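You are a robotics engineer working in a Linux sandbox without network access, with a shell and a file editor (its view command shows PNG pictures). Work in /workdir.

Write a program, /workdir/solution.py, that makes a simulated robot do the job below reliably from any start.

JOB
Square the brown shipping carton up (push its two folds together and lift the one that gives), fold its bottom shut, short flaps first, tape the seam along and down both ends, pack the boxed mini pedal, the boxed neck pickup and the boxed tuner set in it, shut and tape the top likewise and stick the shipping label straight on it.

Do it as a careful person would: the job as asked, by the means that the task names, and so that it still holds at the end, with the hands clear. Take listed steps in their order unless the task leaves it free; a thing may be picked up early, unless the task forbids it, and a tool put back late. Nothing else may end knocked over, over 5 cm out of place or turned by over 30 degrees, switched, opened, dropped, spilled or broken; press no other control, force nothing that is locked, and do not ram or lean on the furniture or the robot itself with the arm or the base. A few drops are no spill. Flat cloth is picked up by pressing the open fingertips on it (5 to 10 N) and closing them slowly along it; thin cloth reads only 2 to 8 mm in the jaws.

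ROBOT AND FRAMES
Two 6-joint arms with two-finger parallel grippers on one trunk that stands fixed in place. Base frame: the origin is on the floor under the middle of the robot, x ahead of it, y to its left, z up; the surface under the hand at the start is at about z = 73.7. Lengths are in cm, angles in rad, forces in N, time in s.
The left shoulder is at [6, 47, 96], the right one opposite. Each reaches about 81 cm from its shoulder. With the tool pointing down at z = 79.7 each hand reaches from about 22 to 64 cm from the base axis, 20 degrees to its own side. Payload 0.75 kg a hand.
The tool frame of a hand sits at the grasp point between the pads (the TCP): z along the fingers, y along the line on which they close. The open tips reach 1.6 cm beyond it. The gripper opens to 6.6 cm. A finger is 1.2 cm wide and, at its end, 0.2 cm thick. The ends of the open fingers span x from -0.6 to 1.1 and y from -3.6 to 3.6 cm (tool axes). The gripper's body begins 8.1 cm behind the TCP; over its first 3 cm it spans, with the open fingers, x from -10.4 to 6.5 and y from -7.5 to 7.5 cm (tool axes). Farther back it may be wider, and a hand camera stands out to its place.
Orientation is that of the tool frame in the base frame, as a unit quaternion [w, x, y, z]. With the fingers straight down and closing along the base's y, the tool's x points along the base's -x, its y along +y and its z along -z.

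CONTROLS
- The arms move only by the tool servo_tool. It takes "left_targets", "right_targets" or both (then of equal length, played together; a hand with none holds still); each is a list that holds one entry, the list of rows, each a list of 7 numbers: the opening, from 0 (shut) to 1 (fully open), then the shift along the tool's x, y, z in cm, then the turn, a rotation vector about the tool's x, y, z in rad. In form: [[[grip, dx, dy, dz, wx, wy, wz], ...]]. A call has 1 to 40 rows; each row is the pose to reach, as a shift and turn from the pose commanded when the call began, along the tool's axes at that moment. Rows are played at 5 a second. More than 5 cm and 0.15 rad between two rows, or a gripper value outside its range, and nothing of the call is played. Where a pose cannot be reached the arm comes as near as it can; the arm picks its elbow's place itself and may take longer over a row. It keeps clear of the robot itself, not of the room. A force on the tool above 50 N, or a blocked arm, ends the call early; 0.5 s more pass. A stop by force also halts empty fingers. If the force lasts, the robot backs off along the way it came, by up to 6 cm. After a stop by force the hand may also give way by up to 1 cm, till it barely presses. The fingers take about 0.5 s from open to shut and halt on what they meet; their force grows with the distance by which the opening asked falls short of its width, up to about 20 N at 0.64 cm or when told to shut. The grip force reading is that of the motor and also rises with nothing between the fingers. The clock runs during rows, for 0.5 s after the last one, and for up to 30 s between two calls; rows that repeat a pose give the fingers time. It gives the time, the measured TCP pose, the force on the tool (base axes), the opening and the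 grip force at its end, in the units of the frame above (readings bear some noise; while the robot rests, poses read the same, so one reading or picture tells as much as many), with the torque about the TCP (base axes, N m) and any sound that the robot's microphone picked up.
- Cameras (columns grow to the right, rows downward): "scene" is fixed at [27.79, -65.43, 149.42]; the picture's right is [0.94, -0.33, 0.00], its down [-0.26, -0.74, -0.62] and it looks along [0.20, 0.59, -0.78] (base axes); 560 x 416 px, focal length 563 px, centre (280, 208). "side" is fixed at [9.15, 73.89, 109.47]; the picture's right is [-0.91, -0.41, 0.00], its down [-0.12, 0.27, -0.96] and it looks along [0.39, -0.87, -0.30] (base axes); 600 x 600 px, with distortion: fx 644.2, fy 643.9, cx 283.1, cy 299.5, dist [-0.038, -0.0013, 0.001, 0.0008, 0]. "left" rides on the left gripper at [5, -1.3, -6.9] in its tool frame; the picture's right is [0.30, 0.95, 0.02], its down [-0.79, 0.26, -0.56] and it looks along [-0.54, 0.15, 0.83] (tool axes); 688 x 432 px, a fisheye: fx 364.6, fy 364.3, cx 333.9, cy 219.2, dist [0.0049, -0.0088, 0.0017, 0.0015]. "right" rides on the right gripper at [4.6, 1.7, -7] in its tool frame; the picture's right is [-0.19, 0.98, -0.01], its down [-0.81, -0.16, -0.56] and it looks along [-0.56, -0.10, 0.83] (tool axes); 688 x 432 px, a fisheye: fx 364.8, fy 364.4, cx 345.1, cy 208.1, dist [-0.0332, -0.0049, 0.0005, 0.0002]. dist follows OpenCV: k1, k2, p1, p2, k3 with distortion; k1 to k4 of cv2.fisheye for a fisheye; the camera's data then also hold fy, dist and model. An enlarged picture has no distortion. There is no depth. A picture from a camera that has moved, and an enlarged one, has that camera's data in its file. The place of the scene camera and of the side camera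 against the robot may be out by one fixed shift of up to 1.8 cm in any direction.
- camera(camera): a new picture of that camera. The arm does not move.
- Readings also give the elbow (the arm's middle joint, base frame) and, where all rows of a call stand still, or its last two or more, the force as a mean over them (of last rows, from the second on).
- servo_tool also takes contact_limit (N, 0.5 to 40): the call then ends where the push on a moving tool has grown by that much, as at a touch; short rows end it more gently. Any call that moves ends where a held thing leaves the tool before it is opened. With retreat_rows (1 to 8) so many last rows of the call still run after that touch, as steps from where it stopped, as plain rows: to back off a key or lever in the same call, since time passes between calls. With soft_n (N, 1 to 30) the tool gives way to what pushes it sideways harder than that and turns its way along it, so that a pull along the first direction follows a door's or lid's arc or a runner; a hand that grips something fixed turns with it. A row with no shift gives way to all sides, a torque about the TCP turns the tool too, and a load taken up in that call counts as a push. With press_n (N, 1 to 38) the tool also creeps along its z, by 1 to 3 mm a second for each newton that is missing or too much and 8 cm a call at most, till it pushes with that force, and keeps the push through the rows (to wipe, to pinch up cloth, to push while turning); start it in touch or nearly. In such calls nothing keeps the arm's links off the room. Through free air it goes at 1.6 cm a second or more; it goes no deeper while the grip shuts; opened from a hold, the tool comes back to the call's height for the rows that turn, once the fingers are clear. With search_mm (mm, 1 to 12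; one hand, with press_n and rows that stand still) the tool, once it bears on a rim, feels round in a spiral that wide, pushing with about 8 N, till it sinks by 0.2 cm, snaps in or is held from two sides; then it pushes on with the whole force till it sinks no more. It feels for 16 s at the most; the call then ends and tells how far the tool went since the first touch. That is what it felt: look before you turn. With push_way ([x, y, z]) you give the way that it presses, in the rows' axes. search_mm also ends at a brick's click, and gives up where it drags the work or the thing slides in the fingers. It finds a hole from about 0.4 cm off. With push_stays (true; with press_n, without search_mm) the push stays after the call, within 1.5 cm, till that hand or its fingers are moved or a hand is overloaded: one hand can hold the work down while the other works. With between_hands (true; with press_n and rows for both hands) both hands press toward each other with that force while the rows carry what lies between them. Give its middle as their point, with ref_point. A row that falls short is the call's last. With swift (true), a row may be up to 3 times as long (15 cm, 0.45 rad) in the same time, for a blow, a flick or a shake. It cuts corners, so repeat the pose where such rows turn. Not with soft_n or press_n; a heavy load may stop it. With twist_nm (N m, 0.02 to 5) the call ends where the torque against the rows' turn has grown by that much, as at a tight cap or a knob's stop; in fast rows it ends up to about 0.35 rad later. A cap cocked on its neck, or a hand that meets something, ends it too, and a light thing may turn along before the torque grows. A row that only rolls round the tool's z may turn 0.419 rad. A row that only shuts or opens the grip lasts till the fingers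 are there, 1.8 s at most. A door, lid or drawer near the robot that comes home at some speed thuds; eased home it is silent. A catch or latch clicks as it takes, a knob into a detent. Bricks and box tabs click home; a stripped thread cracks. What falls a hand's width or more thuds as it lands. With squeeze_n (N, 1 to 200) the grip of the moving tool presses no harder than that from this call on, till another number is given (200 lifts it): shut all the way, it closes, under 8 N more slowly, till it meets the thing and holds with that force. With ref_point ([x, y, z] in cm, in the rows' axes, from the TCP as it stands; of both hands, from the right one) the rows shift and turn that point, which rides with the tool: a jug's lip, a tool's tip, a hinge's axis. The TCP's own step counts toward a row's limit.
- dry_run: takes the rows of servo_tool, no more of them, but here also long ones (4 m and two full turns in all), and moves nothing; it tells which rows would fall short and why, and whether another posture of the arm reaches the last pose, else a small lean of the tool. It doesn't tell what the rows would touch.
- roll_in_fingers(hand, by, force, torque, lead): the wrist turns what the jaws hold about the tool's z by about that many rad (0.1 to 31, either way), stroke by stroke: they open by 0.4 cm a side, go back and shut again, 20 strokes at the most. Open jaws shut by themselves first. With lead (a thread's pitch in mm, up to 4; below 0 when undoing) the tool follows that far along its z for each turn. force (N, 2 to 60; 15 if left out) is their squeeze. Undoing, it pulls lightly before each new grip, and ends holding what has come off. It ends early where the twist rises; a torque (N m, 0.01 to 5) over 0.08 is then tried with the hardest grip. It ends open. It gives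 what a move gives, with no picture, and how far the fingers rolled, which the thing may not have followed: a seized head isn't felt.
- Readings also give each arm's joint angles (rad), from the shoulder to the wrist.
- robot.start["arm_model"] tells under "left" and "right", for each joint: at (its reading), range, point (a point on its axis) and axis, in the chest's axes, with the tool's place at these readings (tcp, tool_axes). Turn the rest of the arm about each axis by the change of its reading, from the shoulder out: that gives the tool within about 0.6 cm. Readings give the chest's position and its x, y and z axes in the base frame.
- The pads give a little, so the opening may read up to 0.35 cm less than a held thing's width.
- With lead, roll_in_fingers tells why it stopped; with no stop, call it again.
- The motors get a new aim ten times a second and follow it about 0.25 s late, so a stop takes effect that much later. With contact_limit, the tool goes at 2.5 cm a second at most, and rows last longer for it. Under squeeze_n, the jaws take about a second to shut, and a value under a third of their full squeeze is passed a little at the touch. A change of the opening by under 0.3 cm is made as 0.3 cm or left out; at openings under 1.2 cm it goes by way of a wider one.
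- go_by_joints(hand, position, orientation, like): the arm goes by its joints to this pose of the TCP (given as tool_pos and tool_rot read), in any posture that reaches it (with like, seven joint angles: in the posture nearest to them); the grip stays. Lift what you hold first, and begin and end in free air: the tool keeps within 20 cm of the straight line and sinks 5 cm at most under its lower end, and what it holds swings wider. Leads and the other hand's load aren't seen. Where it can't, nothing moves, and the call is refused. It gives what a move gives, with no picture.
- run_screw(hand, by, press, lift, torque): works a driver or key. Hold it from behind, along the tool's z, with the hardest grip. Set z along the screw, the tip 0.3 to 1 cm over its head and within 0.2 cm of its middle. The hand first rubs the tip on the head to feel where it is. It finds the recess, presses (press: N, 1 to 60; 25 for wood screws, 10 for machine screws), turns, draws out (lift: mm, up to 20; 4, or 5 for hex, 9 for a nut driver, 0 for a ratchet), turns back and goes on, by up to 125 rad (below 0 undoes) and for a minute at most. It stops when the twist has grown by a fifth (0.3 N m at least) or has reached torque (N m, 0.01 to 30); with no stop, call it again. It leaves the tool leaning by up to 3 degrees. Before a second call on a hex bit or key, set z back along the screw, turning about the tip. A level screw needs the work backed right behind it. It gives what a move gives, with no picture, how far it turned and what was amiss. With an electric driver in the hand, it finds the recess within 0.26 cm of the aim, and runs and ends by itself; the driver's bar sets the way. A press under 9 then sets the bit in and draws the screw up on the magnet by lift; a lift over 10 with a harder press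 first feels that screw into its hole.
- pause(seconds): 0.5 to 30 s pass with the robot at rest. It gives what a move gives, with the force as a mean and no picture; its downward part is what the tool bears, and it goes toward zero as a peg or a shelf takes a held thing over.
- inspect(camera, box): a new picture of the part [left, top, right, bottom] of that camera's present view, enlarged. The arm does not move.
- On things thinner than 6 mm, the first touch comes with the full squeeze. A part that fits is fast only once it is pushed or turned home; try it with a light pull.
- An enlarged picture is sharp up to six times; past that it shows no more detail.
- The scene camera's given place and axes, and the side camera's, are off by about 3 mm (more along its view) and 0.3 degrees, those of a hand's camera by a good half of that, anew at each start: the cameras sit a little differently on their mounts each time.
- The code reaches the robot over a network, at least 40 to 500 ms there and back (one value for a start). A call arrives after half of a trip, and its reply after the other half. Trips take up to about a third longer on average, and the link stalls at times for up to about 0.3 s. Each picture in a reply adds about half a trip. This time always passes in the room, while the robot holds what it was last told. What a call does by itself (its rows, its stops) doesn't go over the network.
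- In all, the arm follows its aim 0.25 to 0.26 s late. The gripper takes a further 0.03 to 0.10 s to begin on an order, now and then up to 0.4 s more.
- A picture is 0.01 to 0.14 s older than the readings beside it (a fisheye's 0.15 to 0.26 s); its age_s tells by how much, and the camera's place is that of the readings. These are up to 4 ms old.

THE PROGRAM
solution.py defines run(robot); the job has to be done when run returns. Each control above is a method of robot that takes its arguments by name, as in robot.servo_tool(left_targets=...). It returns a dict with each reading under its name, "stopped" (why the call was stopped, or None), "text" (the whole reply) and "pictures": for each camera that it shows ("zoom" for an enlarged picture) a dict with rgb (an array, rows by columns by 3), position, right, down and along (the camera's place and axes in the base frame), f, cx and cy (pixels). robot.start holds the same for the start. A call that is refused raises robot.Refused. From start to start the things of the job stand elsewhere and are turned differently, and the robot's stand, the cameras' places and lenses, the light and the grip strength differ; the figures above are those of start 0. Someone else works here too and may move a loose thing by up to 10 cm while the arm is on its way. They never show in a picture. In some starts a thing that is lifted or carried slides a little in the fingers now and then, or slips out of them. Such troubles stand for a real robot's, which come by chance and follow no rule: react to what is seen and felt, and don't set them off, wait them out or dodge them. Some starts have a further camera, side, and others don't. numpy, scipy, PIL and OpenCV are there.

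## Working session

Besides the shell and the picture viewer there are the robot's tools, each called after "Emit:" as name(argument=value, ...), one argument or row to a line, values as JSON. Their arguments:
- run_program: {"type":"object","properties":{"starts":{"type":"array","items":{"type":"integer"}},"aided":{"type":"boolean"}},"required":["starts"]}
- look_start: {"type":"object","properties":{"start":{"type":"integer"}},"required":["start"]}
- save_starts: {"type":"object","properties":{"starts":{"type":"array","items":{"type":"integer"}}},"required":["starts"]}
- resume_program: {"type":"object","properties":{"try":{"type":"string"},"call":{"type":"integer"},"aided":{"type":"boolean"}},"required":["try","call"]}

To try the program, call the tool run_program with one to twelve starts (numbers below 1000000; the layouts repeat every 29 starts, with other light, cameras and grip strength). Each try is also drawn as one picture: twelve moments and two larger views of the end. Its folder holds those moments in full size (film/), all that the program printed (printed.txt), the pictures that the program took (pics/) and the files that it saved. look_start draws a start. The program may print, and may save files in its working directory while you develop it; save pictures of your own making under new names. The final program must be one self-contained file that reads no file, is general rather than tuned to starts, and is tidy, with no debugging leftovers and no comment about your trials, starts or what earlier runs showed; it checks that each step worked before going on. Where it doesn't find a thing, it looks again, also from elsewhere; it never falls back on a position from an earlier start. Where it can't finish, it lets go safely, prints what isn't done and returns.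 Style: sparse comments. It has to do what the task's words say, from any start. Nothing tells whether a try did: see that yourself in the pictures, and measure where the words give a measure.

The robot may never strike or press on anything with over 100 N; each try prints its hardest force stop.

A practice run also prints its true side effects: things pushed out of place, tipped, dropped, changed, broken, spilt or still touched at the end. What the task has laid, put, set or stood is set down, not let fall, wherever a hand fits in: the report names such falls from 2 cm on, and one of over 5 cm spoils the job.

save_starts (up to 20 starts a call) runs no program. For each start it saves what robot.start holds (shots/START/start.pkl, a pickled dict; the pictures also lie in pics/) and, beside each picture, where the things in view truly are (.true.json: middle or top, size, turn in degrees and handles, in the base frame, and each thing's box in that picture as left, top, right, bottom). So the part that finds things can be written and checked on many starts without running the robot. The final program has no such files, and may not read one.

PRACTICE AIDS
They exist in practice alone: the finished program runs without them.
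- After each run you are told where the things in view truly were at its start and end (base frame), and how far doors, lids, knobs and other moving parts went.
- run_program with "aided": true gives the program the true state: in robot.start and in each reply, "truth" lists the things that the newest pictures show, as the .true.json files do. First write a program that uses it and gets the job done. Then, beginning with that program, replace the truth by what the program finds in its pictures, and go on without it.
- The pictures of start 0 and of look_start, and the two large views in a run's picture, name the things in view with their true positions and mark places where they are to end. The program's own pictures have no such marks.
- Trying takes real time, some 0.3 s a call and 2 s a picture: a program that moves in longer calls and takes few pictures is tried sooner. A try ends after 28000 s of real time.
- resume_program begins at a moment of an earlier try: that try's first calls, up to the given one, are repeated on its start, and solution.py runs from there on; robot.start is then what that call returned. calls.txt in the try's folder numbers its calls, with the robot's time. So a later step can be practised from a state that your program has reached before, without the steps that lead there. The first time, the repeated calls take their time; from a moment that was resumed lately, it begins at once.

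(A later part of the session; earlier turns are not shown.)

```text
truly, parts that move: brown shipping carton left bottom flap turns from 90 (shut) to 0 (open) degrees: 0 at the start, 0 to 148.8 on the way, 89.7 at the end; brown shipping carton left wall turns from 90 (shut) to 0 (open) degrees: 2 at the start, 2 to 135 on the way, 87.8 at the end; brown shipping carton left top flap turns from 90 (shut) to 0 (open) degrees: 0 at the start, 0 to 149.5 on the way, 90 at the end; brown shipping carton front bottom flap turns from 90 (shut) to 0 (open) degrees: 0 at the start, -0.6 to 90.3 on the way, 90 at the end; brown shipping carton front top flap turns from 90 (shut) to 0 (open) degrees: 0 at the start, -1.7 to 90.3 on the way, 90.2 at the end; brown shipping carton back bottom flap turns from 90 (shut) to 0 (open) degrees: 0 at the start, 0 to 90.3 on the way, 90 at the end; brown shipping carton right bottom flap turns from 90 (shut) to 0 (open) degrees: -0 at the start, -0 to 149.2 on the way, 89.7 at the end; brown shipping carton back wall turns from 90 (shut) to 0 (open) degrees: 178 at the start, 45 to 178 on the way, 92.2 at the end

start 213: the program ran to its end; ended at 1196 s after 558 calls; force stops 0; side effects: none; picture: runs/159_start213/film.png
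truly, at the start (base frame, cm): brown shipping carton middle [46.4, -7.3, 74.9], turned -100.0 degrees; boxed mini pedal middle [39.8, 25.4, 76.8], turned -89.0 degrees; brown shipping carton inside top [42.0, -6.5, 83.6], turned -100.0 degrees; boxed neck pickup middle [41.9, 10.1, 76.5], turned -179.0 degrees; boxed tuner set middle [28.4, 6.4, 76.6], turned -16.0 degrees; shipping label middle [55.7, 15.3, 82.3], turned -115.0 degrees; brown shipping carton back bottom flap middle [34.1, -22.3, 75.9], turned to 0.0 degrees (shut 90.0, open 0.0); brown shipping carton back wall middle [43.3, -24.0, 75.9], turned to 178.0 degrees (shut 90.0, open 0.0); brown shipping carton right bottom flap middle [33.8, -25.8, 75.2], turned to -0.0 degrees (shut 90.0, open 0.0); brown shipping carton front bottom flap middle [37.2, -5.6, 74.9], turned to 0.0 degrees (shut 90.0, open 0.0); brown shipping carton left bottom flap middle [38.2, -2.2, 75.6], turned to 0.0 degrees (shut 90.0, open 0.0); brown shipping carton left wall middle [47.0, -3.8, 75.6], turned to 2.0 degrees (shut 90.0, open 0.0); brown shipping carton back top flap middle [52.5, -25.7, 75.9], turned to 0.0 degrees (shut 90.0, open 0.0); brown shipping carton right top flap middle [51.5, -29.1, 75.2], turned to -0.0 degrees (shut 90.0, open 0.0); brown shipping carton front top flap middle [55.6, -9.0, 74.9], turned to 0.0 degrees (shut 90.0, open 0.0); brown shipping carton left top flap middle [55.9, -5.5, 75.6], turned to 0.0 degrees (shut 90.0, open 0.0)
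truly, at the end (base frame, cm): brown shipping carton middle [37.8, -14.0, 80.0], turned 154.0 degrees; boxed mini pedal middle [42.7, -3.3, 77.2], turned 64.0 degrees; brown shipping carton inside top [41.6, -6.2, 75.5], turned 154.0 degrees; boxed neck pickup middle [38.7, -11.3, 77.3], turned 154.0 degrees; boxed tuner set middle [42.3, -4.3, 81.2], turned 64.0 degrees; shipping label middle [43.2, -2.5, 85.3], turned -116.0 degrees; power lead middle [32.9, 38.5, 75.0]; red tape gun middle [35.9, -43.8, 77.6], turned -48.0 degrees; brown shipping carton front top flap middle [39.7, -10.1, 85.0], turned to 90.2 degrees (shut 90.0, open 0.0); power plug middle [41.3, 40.7, 75.3], turned -120.0 degrees; patch lead middle [34.6, 46.6, 75.1]; power plug middle [44.0, 37.7, 75.3], turned -90.0 degrees; patch plug middle [44.9, 47.2, 75.4], turned -67.0 degrees; brown shipping carton left top flap middle [48.3, -9.6, 84.7], turned to 90.0 degrees (shut 90.0, open 0.0); patch plug middle [43.2, 52.8, 75.4], turned -70.0 degrees; brown shipping carton right top flap middle [34.3, -2.5, 84.7], turned to 90.0 degrees (shut 90.0, open 0.0)
truly, parts that move: brown shipping carton back bottom flap turns from 90 (shut) to 0 (open) degrees: 0 at the start, 0 to 90.3 on the way, 90 at the end; brown shipping carton back wall turns from 90 (shut) to 0 (open) degrees: 178 at the start, 45 to 178 on the way, 92.2 at the end; brown shipping carton right bottom flap turns from 90 (shut) to 0 (open) degrees: -0 at the start, -0 to 149 on the way, 89.7 at the end; brown shipping carton front bottom flap turns from 90 (shut) to 0 (open) degrees: 0 at the start, -0.9 to 90.3 on the way, 90 at the end; brown shipping carton left bottom flap turns from 90 (shut) to 0 (open) degrees: 0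 at the start, 0 to 148.6 on the way, 89.7 at the end; brown shipping carton left wall turns from 90 (shut) to 0 (open) degrees: 2 at the start, 2 to 135 on the way, 87.8 at the end; brown shipping carton back top flap turns from 90 (shut) to 0 (open) degrees: 0 at the start, -1.1 to 90.3 on the way, 90.3 at the end; brown shipping carton right top flap turns from 90 (shut) to 0 (open) degrees: -0 at the start, -0.6 to 147.9 on the way, 90 at the end

start 214: the program ran to its end; ended at 1217 s after 579 calls; force stops 0; side effects: none; picture: runs/159_start214/film.png
truly, at the start (base frame, cm): brown shipping carton middle [41.4, -8.7, 74.6], turned -92.0 degrees; boxed mini pedal middle [30.5, 17.5, 76.5], turned -99.0 degrees; brown shipping carton inside top [36.9, -8.5, 83.2], turned -92.0 degrees; boxed neck pickup middle [47.7, 18.0, 76.2], turned -104.0 degrees; boxed tuner set middle [39.5, 16.5, 76.3], turned -99.0 degrees; shipping label middle [59.2, 15.2, 81.9], turned -92.0 degrees; brown shipping carton front bottom flap middle [32.0, -8.3, 74.6], turned to 0.0 degrees (shut 90.0, open 0.0); brown shipping carton left bottom flap middle [32.5, -4.8, 75.2], turned to 0.0 degrees (shut 90.0, open 0.0); brown shipping carton back bottom flap middle [31.4, -25.3, 75.5], turned to 0.0 degrees (shut 90.0, open 0.0); brown shipping carton left wall middle [41.5, -5.2, 75.2], turned to 2.0 degrees (shut 90.0, open 0.0); brown shipping carton back wall middle [40.8, -25.6, 75.5], turned to 178.0 degrees (shut 90.0, open 0.0); brown shipping carton right bottom flap middle [31.6, -28.8, 74.9], turned to -0.0 degrees (shut 90.0, open 0.0); brown shipping carton right wall middle [40.6, -29.2, 74.9], turned to 2.0 degrees (shut 90.0,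 open 0.0); brown shipping carton left top flap middle [50.5, -5.5, 75.2], turned to 0.0 degrees (shut 90.0, open 0.0); brown shipping carton front top flap middle [50.7, -9.0, 74.6], turned to 0.0 degrees (shut 90.0, open 0.0); brown shipping carton back top flap middle [50.1, -26.0, 75.5], turned to 0.0 degrees (shut 90.0, open 0.0)
truly, at the end (base frame, cm): brown shipping carton middle [38.2, -14.6, 79.6], turned 155.0 degrees; boxed mini pedal middle [43.0, -3.8, 76.8], turned -115.0 degrees; brown shipping carton inside top [41.8, -6.7, 75.2], turned 155.0 degrees; boxed neck pickup middle [38.9, -11.8, 76.9], turned -25.0 degrees; boxed tuner set middle [42.4, -4.3, 80.8], turned -114.0 degrees; shipping label middle [43.4, -2.9, 84.9], turned -114.0 degrees; patch lead middle [34.0, 39.8, 75.0]; power lead middle [35.0, 36.0, 74.6]; brown shipping carton front top flap middle [40.0, -10.7, 84.7], turned to 90.2 degrees (shut 90.0, open 0.0); patch plug middle [43.9, 42.5, 75.0], turned -64.0 degrees; power plug middle [45.0, 33.1, 74.9], turned -92.0 degrees; patch plug middle [41.5, 46.8, 75.0], turned -56.0 degrees; power plug middle [45.2, 38.3, 74.9], turned -92.0 degrees; red tape gun middle [45.2, -51.4, 77.3], turned 53.0 degrees; brown shipping carton left top flap middle [48.6, -10.0, 84.3], turned to 90.0 degrees (shut 90.0, open 0.0); brown shipping carton right top flap middle [34.4, -3.2, 84.3], turned to 90.0 degrees (shut 90.0, open 0.0)
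truly, parts that move: brown shipping carton front bottom flap turns from 90 (shut) to 0 (open) degrees: 0 at the start, -0.9 to 90.3 on the way, 90 at the end; brown shipping carton left bottom flap turns from 90 (shut) to 0 (open) degrees: 0 at the start, 0 to 150.1 on the way, 89.7 at the end; brown shipping carton back bottom flap turns from 90 (shut) to 0 (open) degrees: 0 at the start, 0 to 90.3 on the way, 90 at the end; brown shipping carton left wall turns from 90 (shut) to 0 (open) degrees: 2 at the start, 2 to 135 on the way, 87.8 at the end; brown shipping carton back wall turns from 90 (shut) to 0 (open) degrees: 178 at the start, 45 to 178 on the way, 92.2 at the end; brown shipping carton right bottom flap turns from 90 (shut) to 0 (open) degrees: -0 at the start, -0 to 148.3 on the way, 89.7 at the end; brown shipping carton right wall turns from 90 (shut) to 0 (open) degrees: 2 at the start, 2 to 135 on the way, 87.8 at the end; brown shipping carton left top flap turns from 90 (shut) to 0 (open) degrees: 0 at the start, 0 to 149.5 on the way, 90 at the end
Setback: the tuner set is not where it was

start 216: the program ran to its end; ended at 1320 s after 586 calls; force stops 0; side effects: none; picture: runs/159_start216/film.png
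truly, at the start (base frame, cm): brown shipping carton middle [44.6, -11.3, 75.1], turned -96.0 degrees; boxed mini pedal middle [39.4, 9.1, 77.0], turned -75.0 degrees; brown shipping carton inside top [40.2, -10.8, 83.8], turned -96.0 degrees; boxed neck pickup middle [54.0, 15.7, 76.7], turned -101.0 degrees; boxed tuner set middle [46.0, 20.5, 76.8], turned -104.0 degrees; shipping label middle [67.2, 19.6, 82.5], turned -118.0 degrees; brown shipping carton left bottom flap middle [36.0, -6.8, 75.8], turned to 0.0 degrees (shut 90.0, open 0.0); brown shipping carton front bottom flap middle [35.3, -10.3, 75.1], turned to 0.0 degrees (shut 90.0, open 0.0); brown shipping carton left wall middle [45.0, -7.8, 75.8], turned to 2.0 degrees (shut 90.0, open 0.0); brown shipping carton back bottom flap middle [33.5, -27.1, 76.1], turned to 0.0 degrees (shut 90.0, open 0.0); brown shipping carton back wall middle [42.8, -28.1, 76.1], turned to 178.0 degrees (shut 90.0, open 0.0); brown shipping carton right bottom flap middle [33.5, -30.7, 75.4], turned to -0.0 degrees (shut 90.0, open 0.0); brown shipping carton left top flap middle [53.9, -8.7, 75.8], turned to 0.0 degrees (shut 90.0, open 0.0); brown shipping carton right wall middle [42.4, -31.7, 75.4], turned to 2.0 degrees (shut 90.0, open 0.0); brown shipping carton front top flap middle [53.9, -12.3, 75.1], turned to 0.0 degrees (shut 90.0, open 0.0); power lead middle [41.5, 37.6, 75.2]
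truly, at the end (base frame, cm): brown shipping carton middle [38.3, -14.7, 80.2], turned 156.0 degrees; boxed mini pedal middle [42.8, -3.8, 77.4], turned -114.0 degrees; brown shipping carton inside top [41.9, -6.8, 75.7], turned 156.0 degrees; boxed neck pickup middle [39.3, -12.1, 77.4], turned -24.0 degrees; boxed tuner set middle [42.5, -4.7, 81.4], turned 66.0 degrees; shipping label middle [43.2, -2.8, 85.5], turned -114.0 degrees; brown shipping carton front top flap middle [40.1, -10.8, 85.2], turned to 90.2 degrees (shut 90.0, open 0.0); power lead middle [41.5, 37.6, 75.2]; power plug middle [50.1, 33.5, 75.5], turned -95.0 degrees; patch lead middle [45.9, 47.0, 75.3]; brown shipping carton left top flap middle [48.7, -10.0, 84.9], turned to 90.0 degrees (shut 90.0, open 0.0); brown shipping carton right top flap middle [34.4, -3.3, 84.9], turned to 90.0 degrees (shut 90.0, open 0.0); power plug middle [52.5, 36.9, 75.5], turned -108.0 degrees; patch plug middle [54.5, 39.8, 75.6], turned -114.0 degrees; red tape gun middle [52.4, -51.0, 77.8], turned 73.0 degrees; brown shipping carton back top flap middle [43.0, -2.5, 85.2], turned to 90.3 degrees (shut 90.0, open 0.0)
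truly, parts that move: brown shipping carton left bottom flap turns from 90 (shut) to 0 (open) degrees: 0 at the start, 0 to 149.3 on the way, 89.7 at the end; brown shipping carton front bottom flap turns from 90 (shut) to 0 (open) degrees: 0 at the start, -1.1 to 90.3 on the way, 90 at the end; brown shipping carton left wall turns from 90 (shut) to 0 (open) degrees: 2 at the start, 2 to 135 on the way, 87.8 at the end; brown shipping carton back bottom flap turns from 90 (shut) to 0 (open) degrees: 0 at the start, 0 to 90.3 on the way, 90 at the end; brown shipping carton back wall turns from 90 (shut) to 0 (open) degrees: 178 at the start, 45 to 178 on the way, 92.2 at the end; brown shipping carton right bottom flap turns from 90 (shut) to 0 (open) degrees: -0 at the start, -0 to 148.8 on the way, 89.7 at the end; brown shipping carton left top flap turns from 90 (shut) to 0 (open) degrees: 0 at the start, 0 to 149.4 on the way, 90 at the end; brown shipping carton right wall turns from 90 (shut) to 0 (open) degrees: 2 at the start, 2 to 135 on the way, 87.8 at the end
Setback: a finger landed on the mini pedal

start 217: the program ran to its end; ended at 1199 s after 552 calls; force stops 0; side effects: none; picture: runs/159_start217/film.png
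truly, at the start (base frame, cm): boxed mini pedal middle [30.3, 27.1, 76.1], turned 102.0 degrees; brown shipping carton inside top [40.6, -12.4, 82.8], turned -71.0 degrees; boxed neck pickup middle [41.3, 17.6, 75.8], turned -89.0 degrees; boxed tuner set middle [31.8, 7.5, 75.9], turned -101.0 degrees; shipping label middle [51.9, 20.9, 81.5], turned -85.0 degrees; brown shipping carton left bottom flap middle [35.2, -10.5, 74.9], turned to 0.0 degrees (shut 90.0, open 0.0); brown shipping carton front bottom flap middle [35.9, -14.0, 74.2], turned to 0.0 degrees (shut 90.0, open 0.0); brown shipping carton left wall middle [43.7, -7.7, 74.9], turned to 2.0 degrees (shut 90.0, open 0.0); brown shipping carton back bottom flap middle [41.3, -30.1, 75.2], turned to 0.0 degrees (shut 90.0, open 0.0); brown shipping carton left top flap middle [52.2, -4.8, 74.9], turned to 0.0 degrees (shut 90.0, open 0.0); brown shipping carton back wall middle [50.2, -27.1, 75.2], turned to 178.0 degrees (shut 90.0, open 0.0); brown shipping carton right bottom flap middle [42.8, -33.3, 74.5], turned to -0.0 degrees (shut 90.0, open 0.0); brown shipping carton front top flap middle [53.7, -8.0, 74.2], turned to 0.0 degrees (shut 90.0, open 0.0); brown shipping carton right wall middle [51.4, -30.4, 74.5], turned to 2.0 degrees (shut 90.0, open 0.0); label feeder middle [54.5, 21.2, 77.7], turned -85.0 degrees; brown shipping carton back top flap middle [59.1, -24.1, 75.2], turned to 0.0 degrees (shut 90.0, open 0.0)
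truly, at the end (base frame, cm): brown shipping carton middle [38.8, -14.6, 79.2], turned 155.0 degrees; boxed mini pedal middle [43.6, -3.9, 76.4], turned 65.0 degrees; brown shipping carton inside top [42.4, -6.7, 74.8], turned 155.0 degrees; boxed neck pickup middle [39.7, -12.0, 76.5], turned 155.0 degrees; boxed tuner set middle [43.2, -4.5, 80.4], turned 66.0 degrees; shipping label middle [43.9, -2.9, 84.5], turned -113.0 degrees; power lead middle [34.6, 40.9, 74.3]; power plug middle [38.9, 39.2, 74.6], turned -127.0 degrees; brown shipping carton front top flap middle [40.6, -10.7, 84.3], turned to 90.2 degrees (shut 90.0, open 0.0); patch plug middle [41.4, 43.9, 74.7], turned -97.0 degrees; patch lead middle [30.9, 48.7, 74.4]; power plug middle [47.5, 40.6, 74.6], turned -110.0 degrees; brown shipping carton left top flap middle [49.2, -10.0, 83.9], turned to 90.0 degrees (shut 90.0, open 0.0); brown shipping carton right top flap middle [35.0, -3.1, 83.9], turned to 90.0 degrees (shut 90.0, open 0.0); patch plug middle [39.6, 56.7, 74.7], turned -61.0 degrees; label feeder middle [54.5, 21.2, 77.7], turned -85.0 degrees
truly, parts that move: brown shipping carton left bottom flap turns from 90 (shut) to 0 (open) degrees: 0 at the start, 0 to 148.9 on the way, 89.7 at the end; brown shipping carton front bottom flap turns from 90 (shut) to 0 (open) degrees: 0 at the start, -1.5 to 90.3 on the way, 90 at the end; brown shipping carton left wall turns from 90 (shut) to 0 (open) degrees: 2 at the start, 2 to 135 on the way, 87.8 at the end; brown shipping carton back bottom flap turns from 90 (shut) to 0 (open) degrees: 0 at the start, 0 to 90.3 on the way, 90 at the end; brown shipping carton left top flap turns from 90 (shut) to 0 (open) degrees: 0 at the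 start, 0 to 148 on the way, 90 at the end; brown shipping carton back wall turns from 90 (shut) to 0 (open) degrees: 178 at the start, 45 to 178 on the way, 92.2 at the end; brown shipping carton right bottom flap turns from 90 (shut) to 0 (open) degrees: -0 at the start, -0 to 147.3 on the way, 89.7 at the end; brown shipping carton front top flap turns from 90 (shut) to 0 (open) degrees: 0 at the start, -1 to 90.3 on the way, 90.2 at the end

start 218: the program ran to its end; ended at 1340 s after 579 calls; force stops 0; side effects: none; picture: runs/159_start218/film.png
truly, at the start (base frame, cm): brown shipping carton middle [48.0, -5.9, 73.6], turned -98.0 degrees; boxed mini pedal middle [53.3, 27.6, 75.5], turned 84.0 degrees; brown shipping carton inside top [43.6, -5.3, 82.2], turned -98.0 degrees; boxed neck pickup middle [32.4, 19.8, 75.2], turned 92.0 degrees; boxed tuner set middle [43.4, 14.3, 75.3], turned 107.0 degrees; shipping label middle [64.9, 21.4, 80.9], turned -107.0 degrees; brown shipping carton front bottom flap middle [38.7, -4.5, 73.6], turned to 0.0 degrees (shut 90.0, open 0.0); brown shipping carton left bottom flap middle [39.6, -1.1, 74.3], turned to 0.0 degrees (shut 90.0, open 0.0); brown shipping carton back bottom flap middle [36.2, -21.4, 74.5], turned to 0.0 degrees (shut 90.0, open 0.0); brown shipping carton left wall middle [48.5, -2.4, 74.3], turned to 2.0 degrees (shut 90.0, open 0.0); power lead middle [38.6, 37.6, 73.7]; power plug middle [48.8, 33.8, 73.9], turned -70.0 degrees; brown shipping carton right bottom flap middle [36.1, -24.9, 73.9], turned to -0.0 degrees (shut 90.0, open 0.0); brown shipping carton back wall middle [45.5, -22.7, 74.5], turned to 178.0 degrees (shut 90.0, open 0.0); brown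 shipping carton left top flap middle [57.4, -3.8, 74.3], turned to 0.0 degrees (shut 90.0, open 0.0); brown shipping carton front top flap middle [57.3, -7.3, 73.6], turned to 0.0 degrees (shut 90.0, open 0.0)
truly, at the end (base frame, cm): brown shipping carton middle [38.4, -14.6, 78.6], turned 153.0 degrees; boxed mini pedal middle [43.7, -4.1, 75.8], turned -118.0 degrees; brown shipping carton inside top [42.4, -6.9, 74.2], turned 153.0 degrees; boxed neck pickup middle [39.5, -12.0, 75.9], turned 153.0 degrees; boxed tuner set middle [43.3, -4.5, 79.8], turned 63.0 degrees; shipping label middle [44.0, -3.2, 83.9], turned -117.0 degrees; power lead middle [38.6, 37.6, 73.7]; brown shipping carton front top flap middle [40.4, -10.7, 83.7], turned to 90.2 degrees (shut 90.0, open 0.0); red tape gun middle [44.4, -46.6, 76.3], turned 9.0 degrees; power plug middle [48.8, 33.8, 73.9], turned -70.0 degrees; brown shipping carton left top flap middle [49.0, -10.5, 83.3], turned to 90.0 degrees (shut 90.0, open 0.0); power plug middle [48.0, 44.6, 73.9], turned -71.0 degrees; brown shipping carton right top flap middle [35.2, -3.0, 83.3], turned to 90.0 degrees (shut 90.0, open 0.0); patch plug middle [49.1, 51.0, 74.1], turned -133.0 degrees; brown shipping carton back top flap middle [43.8, -2.7, 83.7], turned to 90.3 degrees (shut 90.0, open 0.0); brown shipping carton front bottom flap middle [40.4, -10.7, 73.6], turned to 90.0 degrees (shut 90.0, open 0.0)
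truly, parts that move: brown shipping carton front bottom flap turns from 90 (shut) to 0 (open) degrees: 0 at the start, 0 to 90.3 on the way, 90 at the end; brown shipping carton left bottom flap turns from 90 (shut) to 0 (open) degrees: 0 at the start, 0 to 149.7 on the way, 89.7 at the end; brown shipping carton back bottom flap turns from 90 (shut) to 0 (open) degrees: 0 at the start, 0 to 90.3 on the way, 90 at the end; brown shipping carton left wall turns from 90 (shut) to 0 (open) degrees: 2 at the start, 2 to 135 on the way, 87.8 at the end; brown shipping carton right bottom flap turns from 90 (shut) to 0 (open) degrees: -0 at the start, -0 to 148.9 on the way, 89.7 at the end; brown shipping carton back wall turns from 90 (shut) to 0 (open) degrees: 178 at the start, 45 to 178 on the way, 92.2 at the end; brown shipping carton left top flap turns from 90 (shut) to 0 (open) degrees: 0 at the start, 0 to 149.6 on the way, 90 at the end; brown shipping carton front top flap turns from 90 (shut) to 0 (open) degrees: 0 at the start, -2.1 to 90.3 on the way, 90.2 at the end
Setback: the tuner set is not where it was

start 219: the program ran to its end; ended at 1124 s after 569 calls; force stops 0; side effects: none; picture: runs/159_start219/film.png
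truly, at the start (base frame, cm): brown shipping carton middle [48.5, -3.5, 74.3], turned -94.0 degrees; boxed mini pedal middle [33.9, 14.0, 76.2], turned -121.0 degrees; brown shipping carton inside top [44.0, -3.1, 83.0], turned -94.0 degrees; boxed neck pickup middle [47.1, 17.4, 75.9], turned -112.0 degrees; boxed tuner set middle [55.6, 18.4, 76.0], turned -101.0 degrees; shipping label middle [67.7, 13.5, 81.6], turned -100.0 degrees; brown shipping carton front bottom flap middle [39.1, -2.8, 74.3], turned to 0.0 degrees (shut 90.0, open 0.0); brown shipping carton left bottom flap middle [39.8, 0.7, 75.0], turned to 0.0 degrees (shut 90.0, open 0.0); brown shipping carton back bottom flap middle [37.9, -19.7, 75.3], turned to 0.0 degrees (shut 90.0, open 0.0); power lead middle [46.6, 38.6, 74.4]; power plug middle [53.4, 36.1, 74.7], turned -80.0 degrees; brown shipping carton right bottom flap middle [38.0, -23.2, 74.6], turned to -0.0 degrees (shut 90.0, open 0.0); brown shipping carton left wall middle [48.7, 0.0, 75.0], turned to 2.0 degrees (shut 90.0, open 0.0); brown shipping carton back wall middle [47.2, -20.4, 75.3], turned to 178.0 degrees (shut 90.0, open 0.0); patch lead middle [44.6, 42.5, 74.7]; brown shipping carton left top flap middle [57.7, -0.6, 75.0], turned to 0.0 degrees (shut 90.0, open 0.0)
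truly, at the end (base frame, cm): brown shipping carton middle [37.7, -14.0, 79.3], turned 156.0 degrees; boxed mini pedal middle [42.4, -3.3, 76.6], turned -115.0 degrees; brown shipping carton inside top [41.3, -6.1, 74.9], turned 156.0 degrees; boxed neck pickup middle [38.7, -11.4, 76.6], turned -24.0 degrees; boxed tuner set middle [41.8, -3.9, 80.6], turned 65.0 degrees; shipping label middle [43.0, -2.3, 84.6], turned -115.0 degrees; brown shipping carton front top flap middle [39.5, -10.1, 84.4], turned to 90.2 degrees (shut 90.0, open 0.0); patch lead middle [44.6, 42.5, 74.7]; power lead middle [46.6, 38.6, 74.4]; brown shipping carton left top flap middle [48.1, -9.4, 84.0], turned to 90.0 degrees (shut 90.0, open 0.0); red tape gun middle [47.7, -46.9, 77.0], turned -35.0 degrees; power plug middle [53.4, 36.1, 74.7], turned -80.0 degrees; brown shipping carton right top flap middle [33.9, -2.6, 84.0], turned to 90.0 degrees (shut 90.0, open 0.0); patch plug middle [47.4, 53.4, 74.8], turned -30.0 degrees; brown shipping carton back top flap middle [42.6, -1.9, 84.4], turned to 90.3 degrees (shut 90.0, open 0.0); patch plug middle [55.8, 45.0, 74.8], turned -65.0 degrees
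truly, parts that move: brown shipping carton front bottom flap turns from 90 (shut) to 0 (open) degrees: 0 at the start, -0.9 to 90.3 on the way, 90 at the end; brown shipping carton left bottom flap turns from 90 (shut) to 0 (open) degrees: 0 at the start, 0 to 149.8 on the way, 89.7 at the end; brown shipping carton back bottom flap turns from 90 (shut) to 0 (open) degrees: 0 at the start, 0 to 90.3 on the way, 90 at the end; brown shipping carton right bottom flap turns from 90 (shut) to 0 (open) degrees: -0 at the start, -0 to 148.4 on the way, 89.7 at the end; brown shipping carton left wall turns from 90 (shut) to 0 (open) degrees: 2 at the start, 2 to 135 on the way, 87.8 at the end; brown shipping carton back wall turns from 90 (shut) to 0 (open) degrees: 178 at the start, 45 to 178 on the way, 92.2 at the end; brown shipping carton left top flap turns from 90 (shut) to 0 (open) degrees: 0 at the start, 0 to 149.3 on the way, 90 at the end; brown shipping carton back top flap turns from 90 (shut) to 0 (open) degrees: 0 at the start, -0.6 to 90.3 on the way, 90.3 at the end
Setback: the mini pedal is not where it was
Setback: the right wrist would not turn
```

```bash
cd /workdir && cat dev/verify.py && python3 dev/verify.py 159 && ls -la m.png
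```

```text
import sys,glob,json,numpy as np,cv2
def crop(f,d,P,r):
    R=np.array([d['right'],d['down'],d['along']]).T; v=(np.array(P)-d['position'])@R; a=np.arctan2(np.hypot(*v[:2]),v[2])
    c=v[:2]/np.hypot(*v[:2])*a*d['f']+(d['cx'],d['cy']); s=r/np.linalg.norm(v)*d['f']
    im=cv2.getRectSubPix(cv2.imread(f[:-4]+'png'),(int(2.6*s),int(2*s)),tuple(c)); im=cv2.resize(im,(195,150),interpolation=cv2.INTER_AREA)[::-1,::-1]
    return np.uint8(np.clip(im*(115/im.mean()),0,255))
rows=[]
for run in sorted(glob.glob('runs/%s_*'%sys.argv[1]),key=lambda r:int(r.split('start')[1])):
    F=sorted(glob.glob(run+'/pics/*t.json'),key=lambda f:int(f.split('/')[-1].split('_')[0])); D=[json.load(open(f)) for f in F]
    E=[k for k,d in enumerate(D[:-1]) if 'right' in F[k] and 'left' in F[k+1] and d['position'][0]>52 and np.linalg.norm(np.array(d['position'][:2])-(58,-30))<7 and D[k+1]['position'][0]<27]
    B=[k for k in E if D[k]['position'][2]>101.5]; U=[k for k in E if k not in B]
    print(run,len(B),len(U))
    ims=[]
    for K,z in ((B,93),(U,84.5)):
        if K: k=K[-1]; ims+=[crop(F[k-3],D[k-3],(41.5,-6,z),13),crop(F[k],D[k],(52.8,-11,z-3),7),crop(F[k+1],D[k+1],(30.2,-1,z-3),7)]
        else: ims+=[np.zeros((150,195,3),np.uint8)]*3
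    ims+=[crop(F[-4],D[-4],(41.5,-6,84),13)]
    row=np.hstack(ims).copy(); cv2.putText(row,run.split('start')[1],(3,18),0,.7,(255,255,0),2); rows.append(row)
cv2.imwrite('m.png',np.vstack(rows))
runs/159_start204 1 1
runs/159_start206 1 1
runs/159_start208 1 1
runs/159_start210 1 0
runs/159_start211 1 1
runs/159_start212 1 1
runs/159_start213 1 1
runs/159_start214 1 1
runs/159_start216 1 1
runs/159_start217 1 1
runs/159_start218 1 1
runs/159_start219 1 1
-rw-r--r-- 1 agent agent 3447670 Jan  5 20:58 m.png
```

```bash
cd /workdir && cat runs/159_start210/printed.txt | head -60; grep -n go_by_joints runs/159_start210/calls.txt | head -40; wc -l runs/159_start210/calls.txt
```

```text
Setback: a thing slipped out of the fingers
Setback: a finger landed on the tuner set
Setback: a finger landed on the tuner set
Setback: a thing slipped out of the fingers
Setback: a finger landed on the tape gun
Setback: a finger landed on the tape gun
Setback: a finger landed on the tape gun
Setback: a finger landed on the tape gun
Setback: a finger landed on the tape gun
Setback: a finger landed on the tape gun
Setback: a finger landed on the tape gun
Setback: the fingers felt nothing
Setback: a finger landed on the tape gun
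Setback: a finger landed on the tape gun
Setback: the fingers felt nothing
Setback: a finger landed on the tape gun
Setback: a finger landed on the tape gun
Setback: the fingers felt nothing
Setback: the fingers felt nothing
Gave up, because the fingers felt nothing. Not done: taping the top, sticking the label on
1:1 0.9 s go_by_joints
2:2 2.0 s go_by_joints
253:253 538.9 s go_by_joints
254:254 539.8 s go_by_joints
380:380 836.9 s go_by_joints
381:381 838.0 s go_by_joints
396:396 866.6 s go_by_joints
397:397 867.6 s go_by_joints
414:414 902.3 s go_by_joints
415:415 903.2 s go_by_joints
711 runs/159_start210/calls.txt
```

View /workdir/m.png

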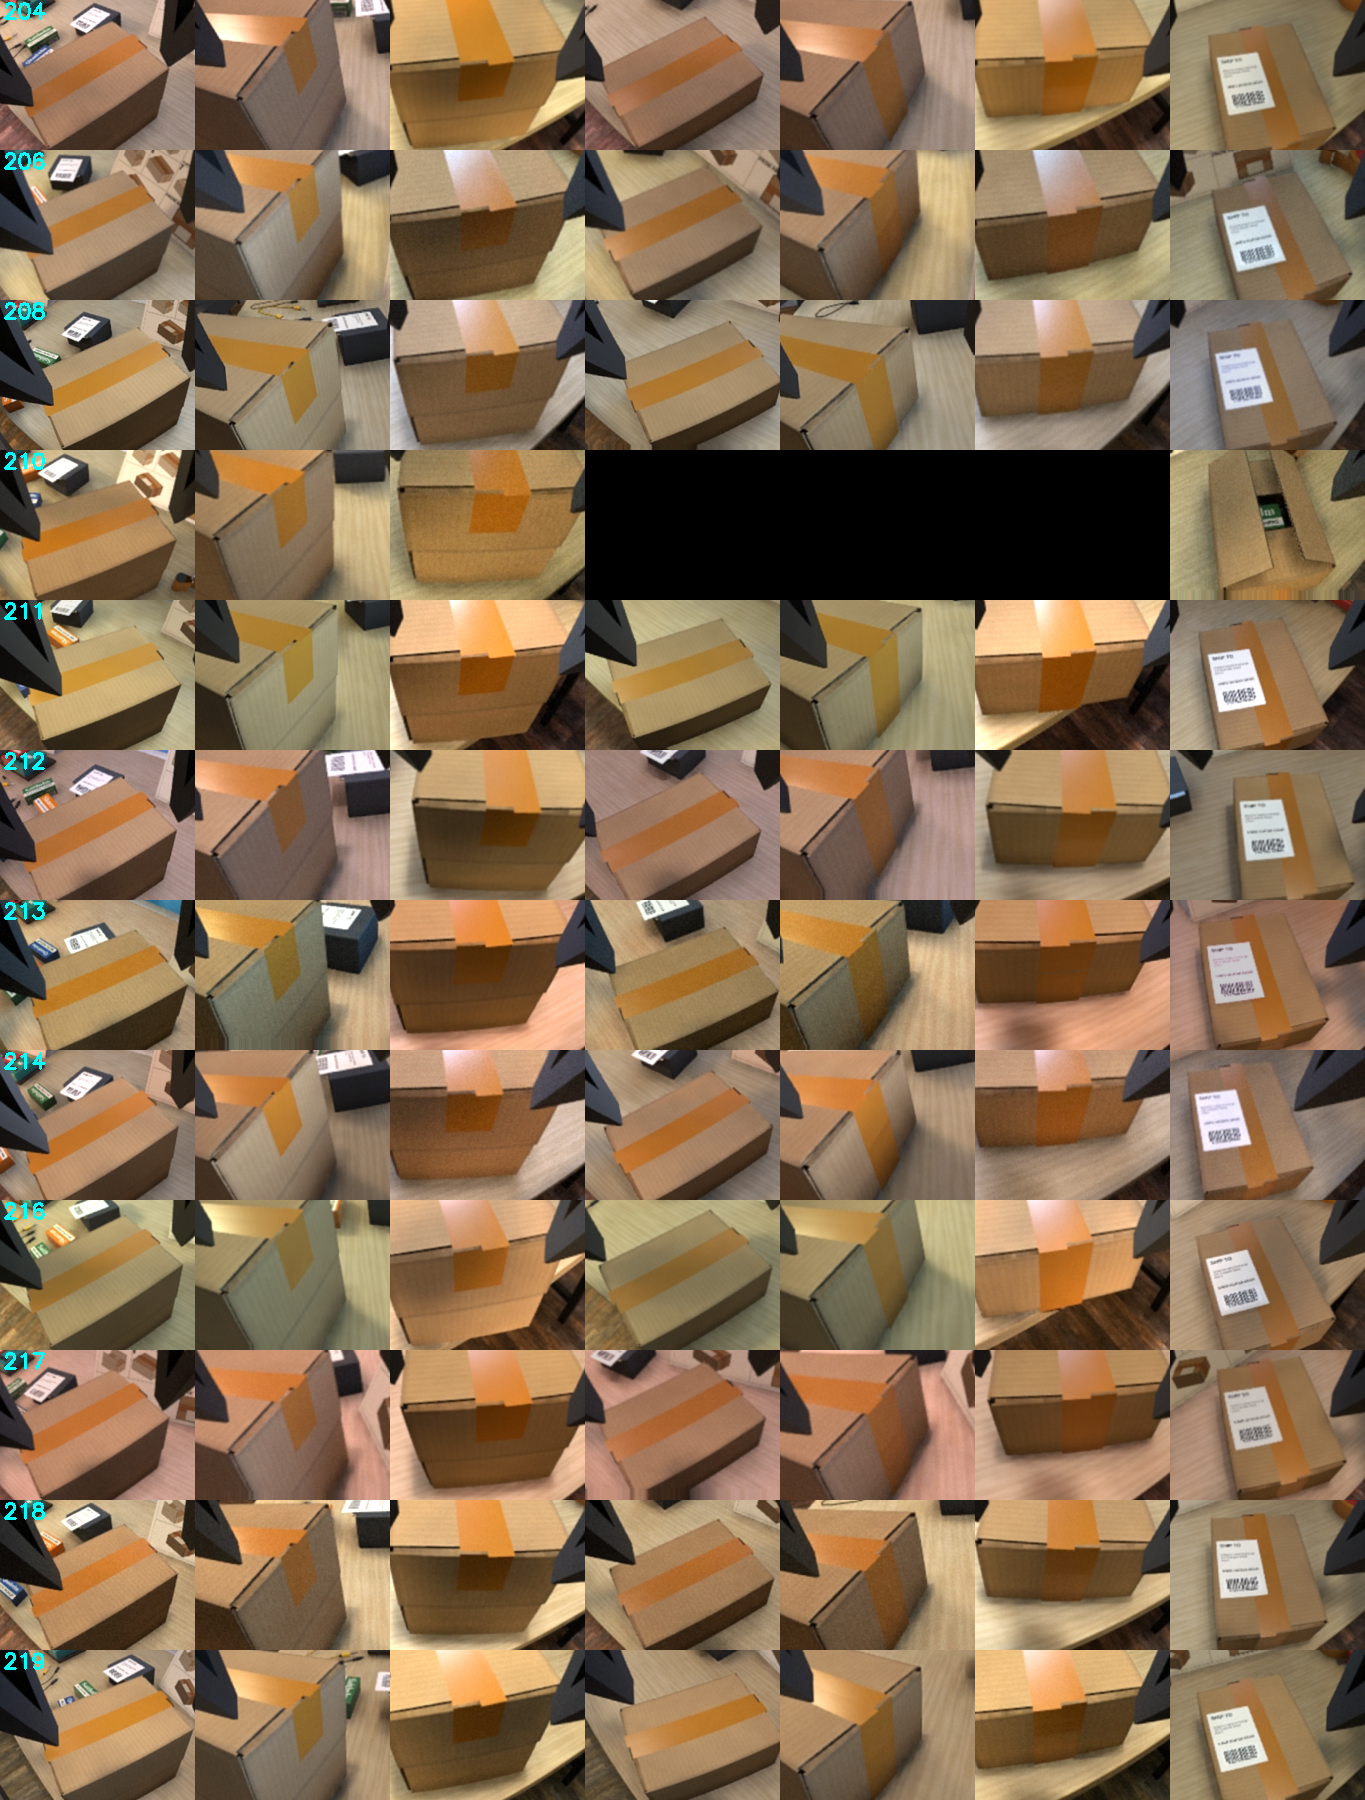

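```bash
cd /workdir && ls runs/159_start210 && ls runs/159_start210/film && sed -n 340,440p runs/159_start210/calls.txt | cut -c1-150 && cat dev/around.py
```

```text
calls.txt
film
film.png
pics
printed.txt
solution.py
00_0s.png
01_72s.png
02_109s.png
03_178s.png
04_290s.png
05_424s.png
06_660s.png
07_864s.png
08_1068s.png
09_1322s.png
10_1551s.png
11_1831s.png
340 756.1 s servo_tool
341 758.9 s servo_tool
342 760.8 s servo_tool
343 764.8 s servo_tool
344 765.2 s camera
345 765.6 s camera
346 768.6 s servo_tool
347 768.9 s camera
348 769.5 s camera
349 777.5 s servo_tool
350 777.9 s camera
351 779.6 s servo_tool
352 780.8 s servo_tool
353 783.0 s servo_tool
354 785.2 s servo_tool
355 785.5 s camera
356 787.6 s servo_tool
357 787.9 s camera
358 790.0 s servo_tool
359 794.3 s servo_tool
360 794.6 s camera
361 797.3 s servo_tool
362 802.1 s servo_tool
363 802.4 s camera
364 804.6 s servo_tool
365 808.1 s servo_tool
366 812.4 s servo_tool
367 812.7 s camera
368 815.9 s servo_tool
369 816.2 s camera
370 816.7 s camera
371 819.6 s servo_tool
372 819.9 s camera
373 820.3 s camera
374 828.0 s servo_tool
375 828.3 s camera
376 832.6 s servo_tool
377 832.9 s camera
378 834.7 s servo_tool
379 835.9 s servo_tool
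380 836.9 s go_by_joints
381 838.0 s go_by_joints
382 839.5 s servo_tool
383 842.5 s servo_tool
384 845.7 s servo_tool
385 846.0 s camera
386 846.5 s camera
387 849.5 s servo_tool
388 849.8 s camera
389 850.2 s camera
390 857.5 s servo_tool
391 857.7 s camera
392 862.1 s servo_tool
393 862.4 s camera
394 864.2 s servo_tool
395 865.5 s servo_tool
396 866.6 s go_by_joints
397 867.6 s go_by_joints
398 869.3 s servo_tool
399 872.3 s servo_tool
400 875.6 s servo_tool
401 875.8 s camera
402 876.3 s camera
403 879.2 s servo_tool
404 879.5 s camera
405 879.9 s camera
406 887.0 s servo_tool
407 887.2 s camera
408 891.5 s servo_tool
409 891.8 s camera
410 893.8 s servo_tool
411 895.2 s servo_tool
412 897.8 s servo_tool
413 901.2 s servo_tool
414 902.3 s go_by_joints
415 903.2 s go_by_joints
416 904.9 s servo_tool
417 906.3 s servo_tool
418 909.5 s servo_tool
419 909.8 s camera
420 910.3 s camera
421 913.2 s servo_tool
422 913.5 s camera
423 914.0 s camera
424 921.2 s servo_tool
425 921.5 s camera
426 925.6 s servo_tool
427 925.9 s camera
428 927.7 s servo_tool
429 928.9 s servo_tool
430 931.5 s servo_tool
431 934.3 s servo_tool
432 934.6 s camera
433 936.6 s servo_tool
434 936.9 s camera
435 939.4 s servo_tool
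436 944.0 s servo_tool
437 944.2 s camera
438 946.9 s servo_tool
439 950.1 s servo_tool
440 950.4 s camera
import sys,glob,cv2,numpy as np
rows=[]
for a in sys.argv[1:]:
    run,n=a.split(':'); n=int(n)
    F=sorted(glob.glob('runs/%s/pics/*.png'%run.replace('s','_start')),key=lambda f:int(f.split('/')[-1].split('_')[0])); K=[int(l.split()[0]) for l in open('runs/%s/calls.txt'%run.replace('s','_start')) if 'camera' in l]; F=F[-len(K):]
    i=np.searchsorted(K,n); ims=[]
    for k in (i-2,i-1,i,i+4):
        im=cv2.resize(cv2.imread(F[k])[::-1,::-1],(320,200),interpolation=cv2.INTER_AREA).copy(); cv2.putText(im,run+' '+str(K[k]),(3,18),0,.6,(255,255,0),2); ims.append(im)
    rows.append(np.hstack(ims))
cv2.imwrite('m.png',np.vstack(rows))
```

View /workdir/runs/159_start210/film.png

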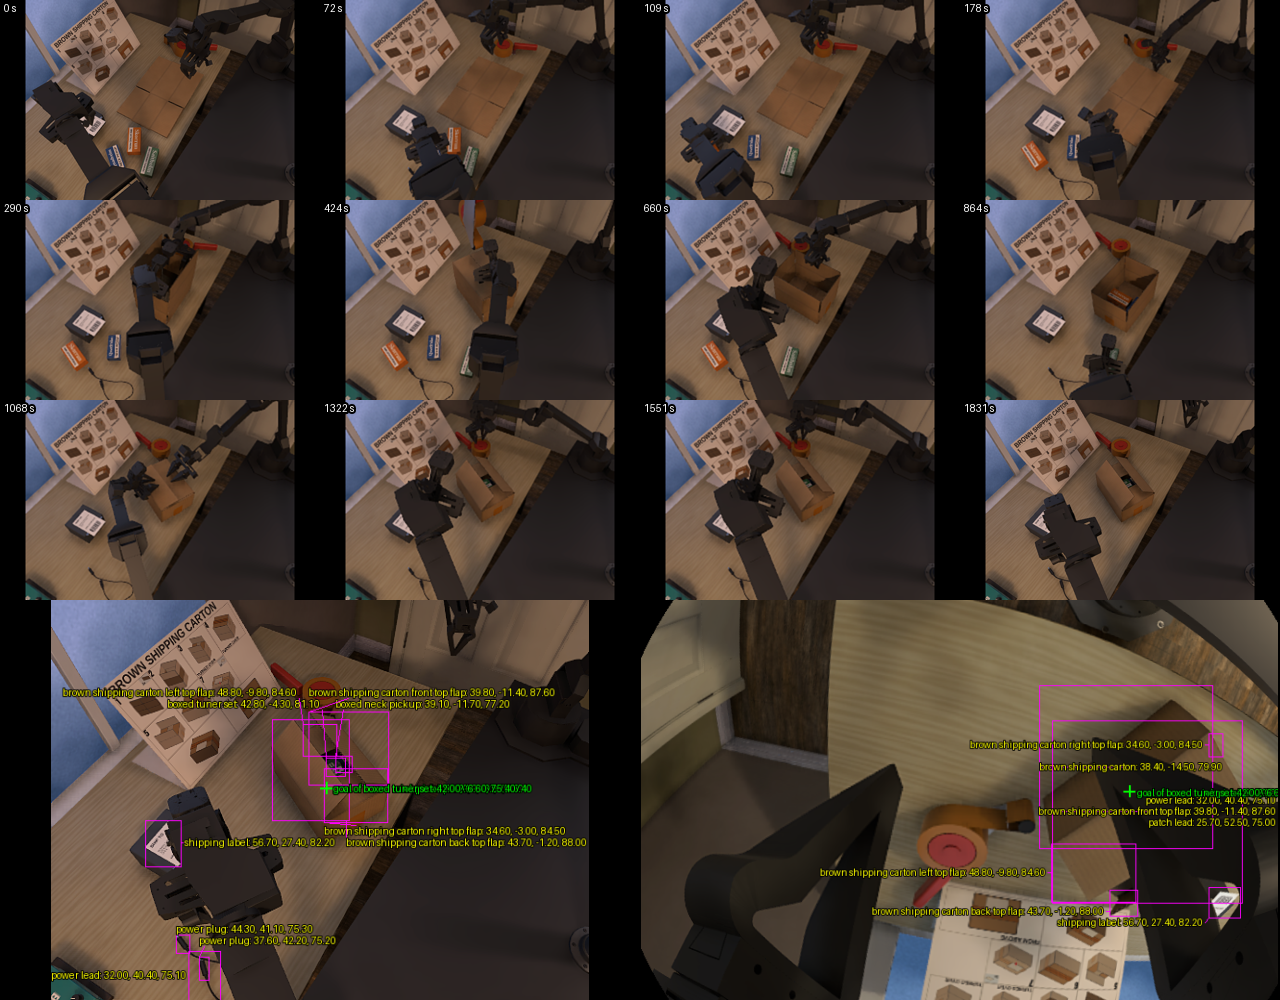

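```bash
cd /workdir && sed -n 440,711p runs/159_start210/calls.txt | awk '{printf "%s:%s%s ", $1, int($2), substr($4,1,1)}'; echo; ls runs/159_start210/pics | tail -130 | grep png | tr '\n' ' '
```

```text
440:950c 441:952s 442:955s 443:959s 444:960c 445:963s 446:963c 447:964c 448:967s 449:967c 450:967c 451:976s 452:978s 453:979s 454:981s 455:982s 456:984s 457:985s 458:986s 459:988s 460:989s 461:990s 462:997s 463:999s 464:1001s 465:1003s 466:1007s 467:1008c 468:1008c 469:1011s 470:1011c 471:1012c 472:1022s 473:1024s 474:1026s 475:1029s 476:1031s 477:1033s 478:1037s 479:1037c 480:1037c 481:1040s 482:1041c 483:1041c 484:1049s 485:1051s 486:1052s 487:1053s 488:1054s 489:1055s 490:1056s 491:1057s 492:1058s 493:1060s 494:1061s 495:1067s 496:1069s 497:1070s 498:1076s 499:1076c 500:1077c 501:1080s 502:1080c 503:1080c 504:1088s 505:1088c 506:1092s 507:1092c 508:1095s 509:1095c 510:1107s 511:1108c 512:1110s 513:1114s 514:1118s 515:1123s 516:1127s 517:1131s 518:1135s 519:1137s 520:1143s 521:1143c 522:1151s 523:1151c 524:1154s 525:1158s 526:1162s 527:1166s 528:1170s 529:1175s 530:1179s 531:1183s 532:1185s 533:1191s 534:1191c 535:1199s 536:1199c 537:1202s 538:1206s 539:1211s 540:1215s 541:1219s 542:1223s 543:1225s 544:1231s 545:1231c 546:1239s 547:1239c 548:1242s 549:1246s 550:1250s 551:1254s 552:1258s 553:1263s 554:1267s 555:1271s 556:1275s 557:1277s 558:1279s 559:1287s 560:1287c 561:1287c 562:1290s 563:1291c 564:1291c 565:1298s 566:1298c 567:1306s 568:1307c 569:1309s 570:1314s 571:1318s 572:1322s 573:1326s 574:1331s 575:1335s 576:1336s 577:1342s 578:1342c 579:1350s 580:1351c 581:1354s 582:1358s 583:1362s 584:1366s 585:1370s 586:1374s 587:1379s 588:1383s 589:1387s 590:1391s 591:1396s 592:1400s 593:1402s 594:1408s 595:1408c 596:1416s 597:1416c 598:1419s 599:1423s 600:1427s 601:1431s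 602:1435s 603:1439s 604:1444s 605:1448s 606:1452s 607:1457s 608:1461s 609:1465s 610:1470s 611:1474s 612:1479s 613:1480s 614:1486s 615:1486c 616:1494s 617:1495c 618:1497s 619:1501s 620:1505s 621:1509s 622:1511s 623:1513s 624:1520s 625:1521c 626:1521c 627:1524s 628:1525c 629:1525c 630:1532s 631:1532c 632:1539s 633:1540c 634:1543s 635:1547s 636:1551s 637:1555s 638:1559s 639:1563s 640:1568s 641:1572s 642:1576s 643:1580s 644:1585s 645:1589s 646:1593s 647:1598s 648:1602s 649:1604s 650:1610s 651:1610c 652:1618s 653:1618c 654:1621s 655:1625s 656:1630s 657:1634s 658:1638s 659:1643s 660:1647s 661:1651s 662:1655s 663:1660s 664:1661s 665:1667s 666:1667c 667:1675s 668:1676c 669:1679s 670:1683s 671:1687s 672:1691s 673:1695s 674:1699s 675:1703s 676:1708s 677:1712s 678:1716s 679:1721s 680:1725s 681:1729s 682:1731s 683:1737s 684:1737c 685:1745s 686:1746c 687:1748s 688:1753s 689:1757s 690:1761s 691:1765s 692:1769s 693:1773s 694:1777s 695:1782s 696:1786s 697:1790s 698:1795s 699:1799s 700:1804s 701:1808s 702:1810s 703:1811s 704:1819s 705:1820c 706:1820c 707:1823s 708:1823c 709:1824c 710:1828s 711:1831s 
467_left.png 469_right.png 471_left.png 472_right.png 474_left.png 476_left.png 481_left.png 483_right.png 486_left.png 489_left.png 494_left.png 496_left.png 497_right.png 499_left.png 500_right.png 517_left.png 518_right.png 521_left.png 522_right.png 530_left.png 531_right.png 533_left.png 534_right.png 551_left.png 552_right.png 554_left.png 555_right.png 557_right.png 559_right.png 561_right.png 563_right.png 574_right.png 576_right.png 588_right.png 590_right.png 599_right.png 601_right.png 615_left.png 616_right.png 618_left.png 619_right.png 621_right.png 623_right.png 634_right.png 636_right.png 652_right.png 654_right.png 673_right.png 675_right.png 683_left.png 684_right.png 686_left.png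 687_right.png 689_right.png 691_right.png 710_right.png 712_right.png 726_right.png 728_right.png 745_right.png 747_right.png 767_left.png 768_right.png 770_left.png 771_right.png 
```

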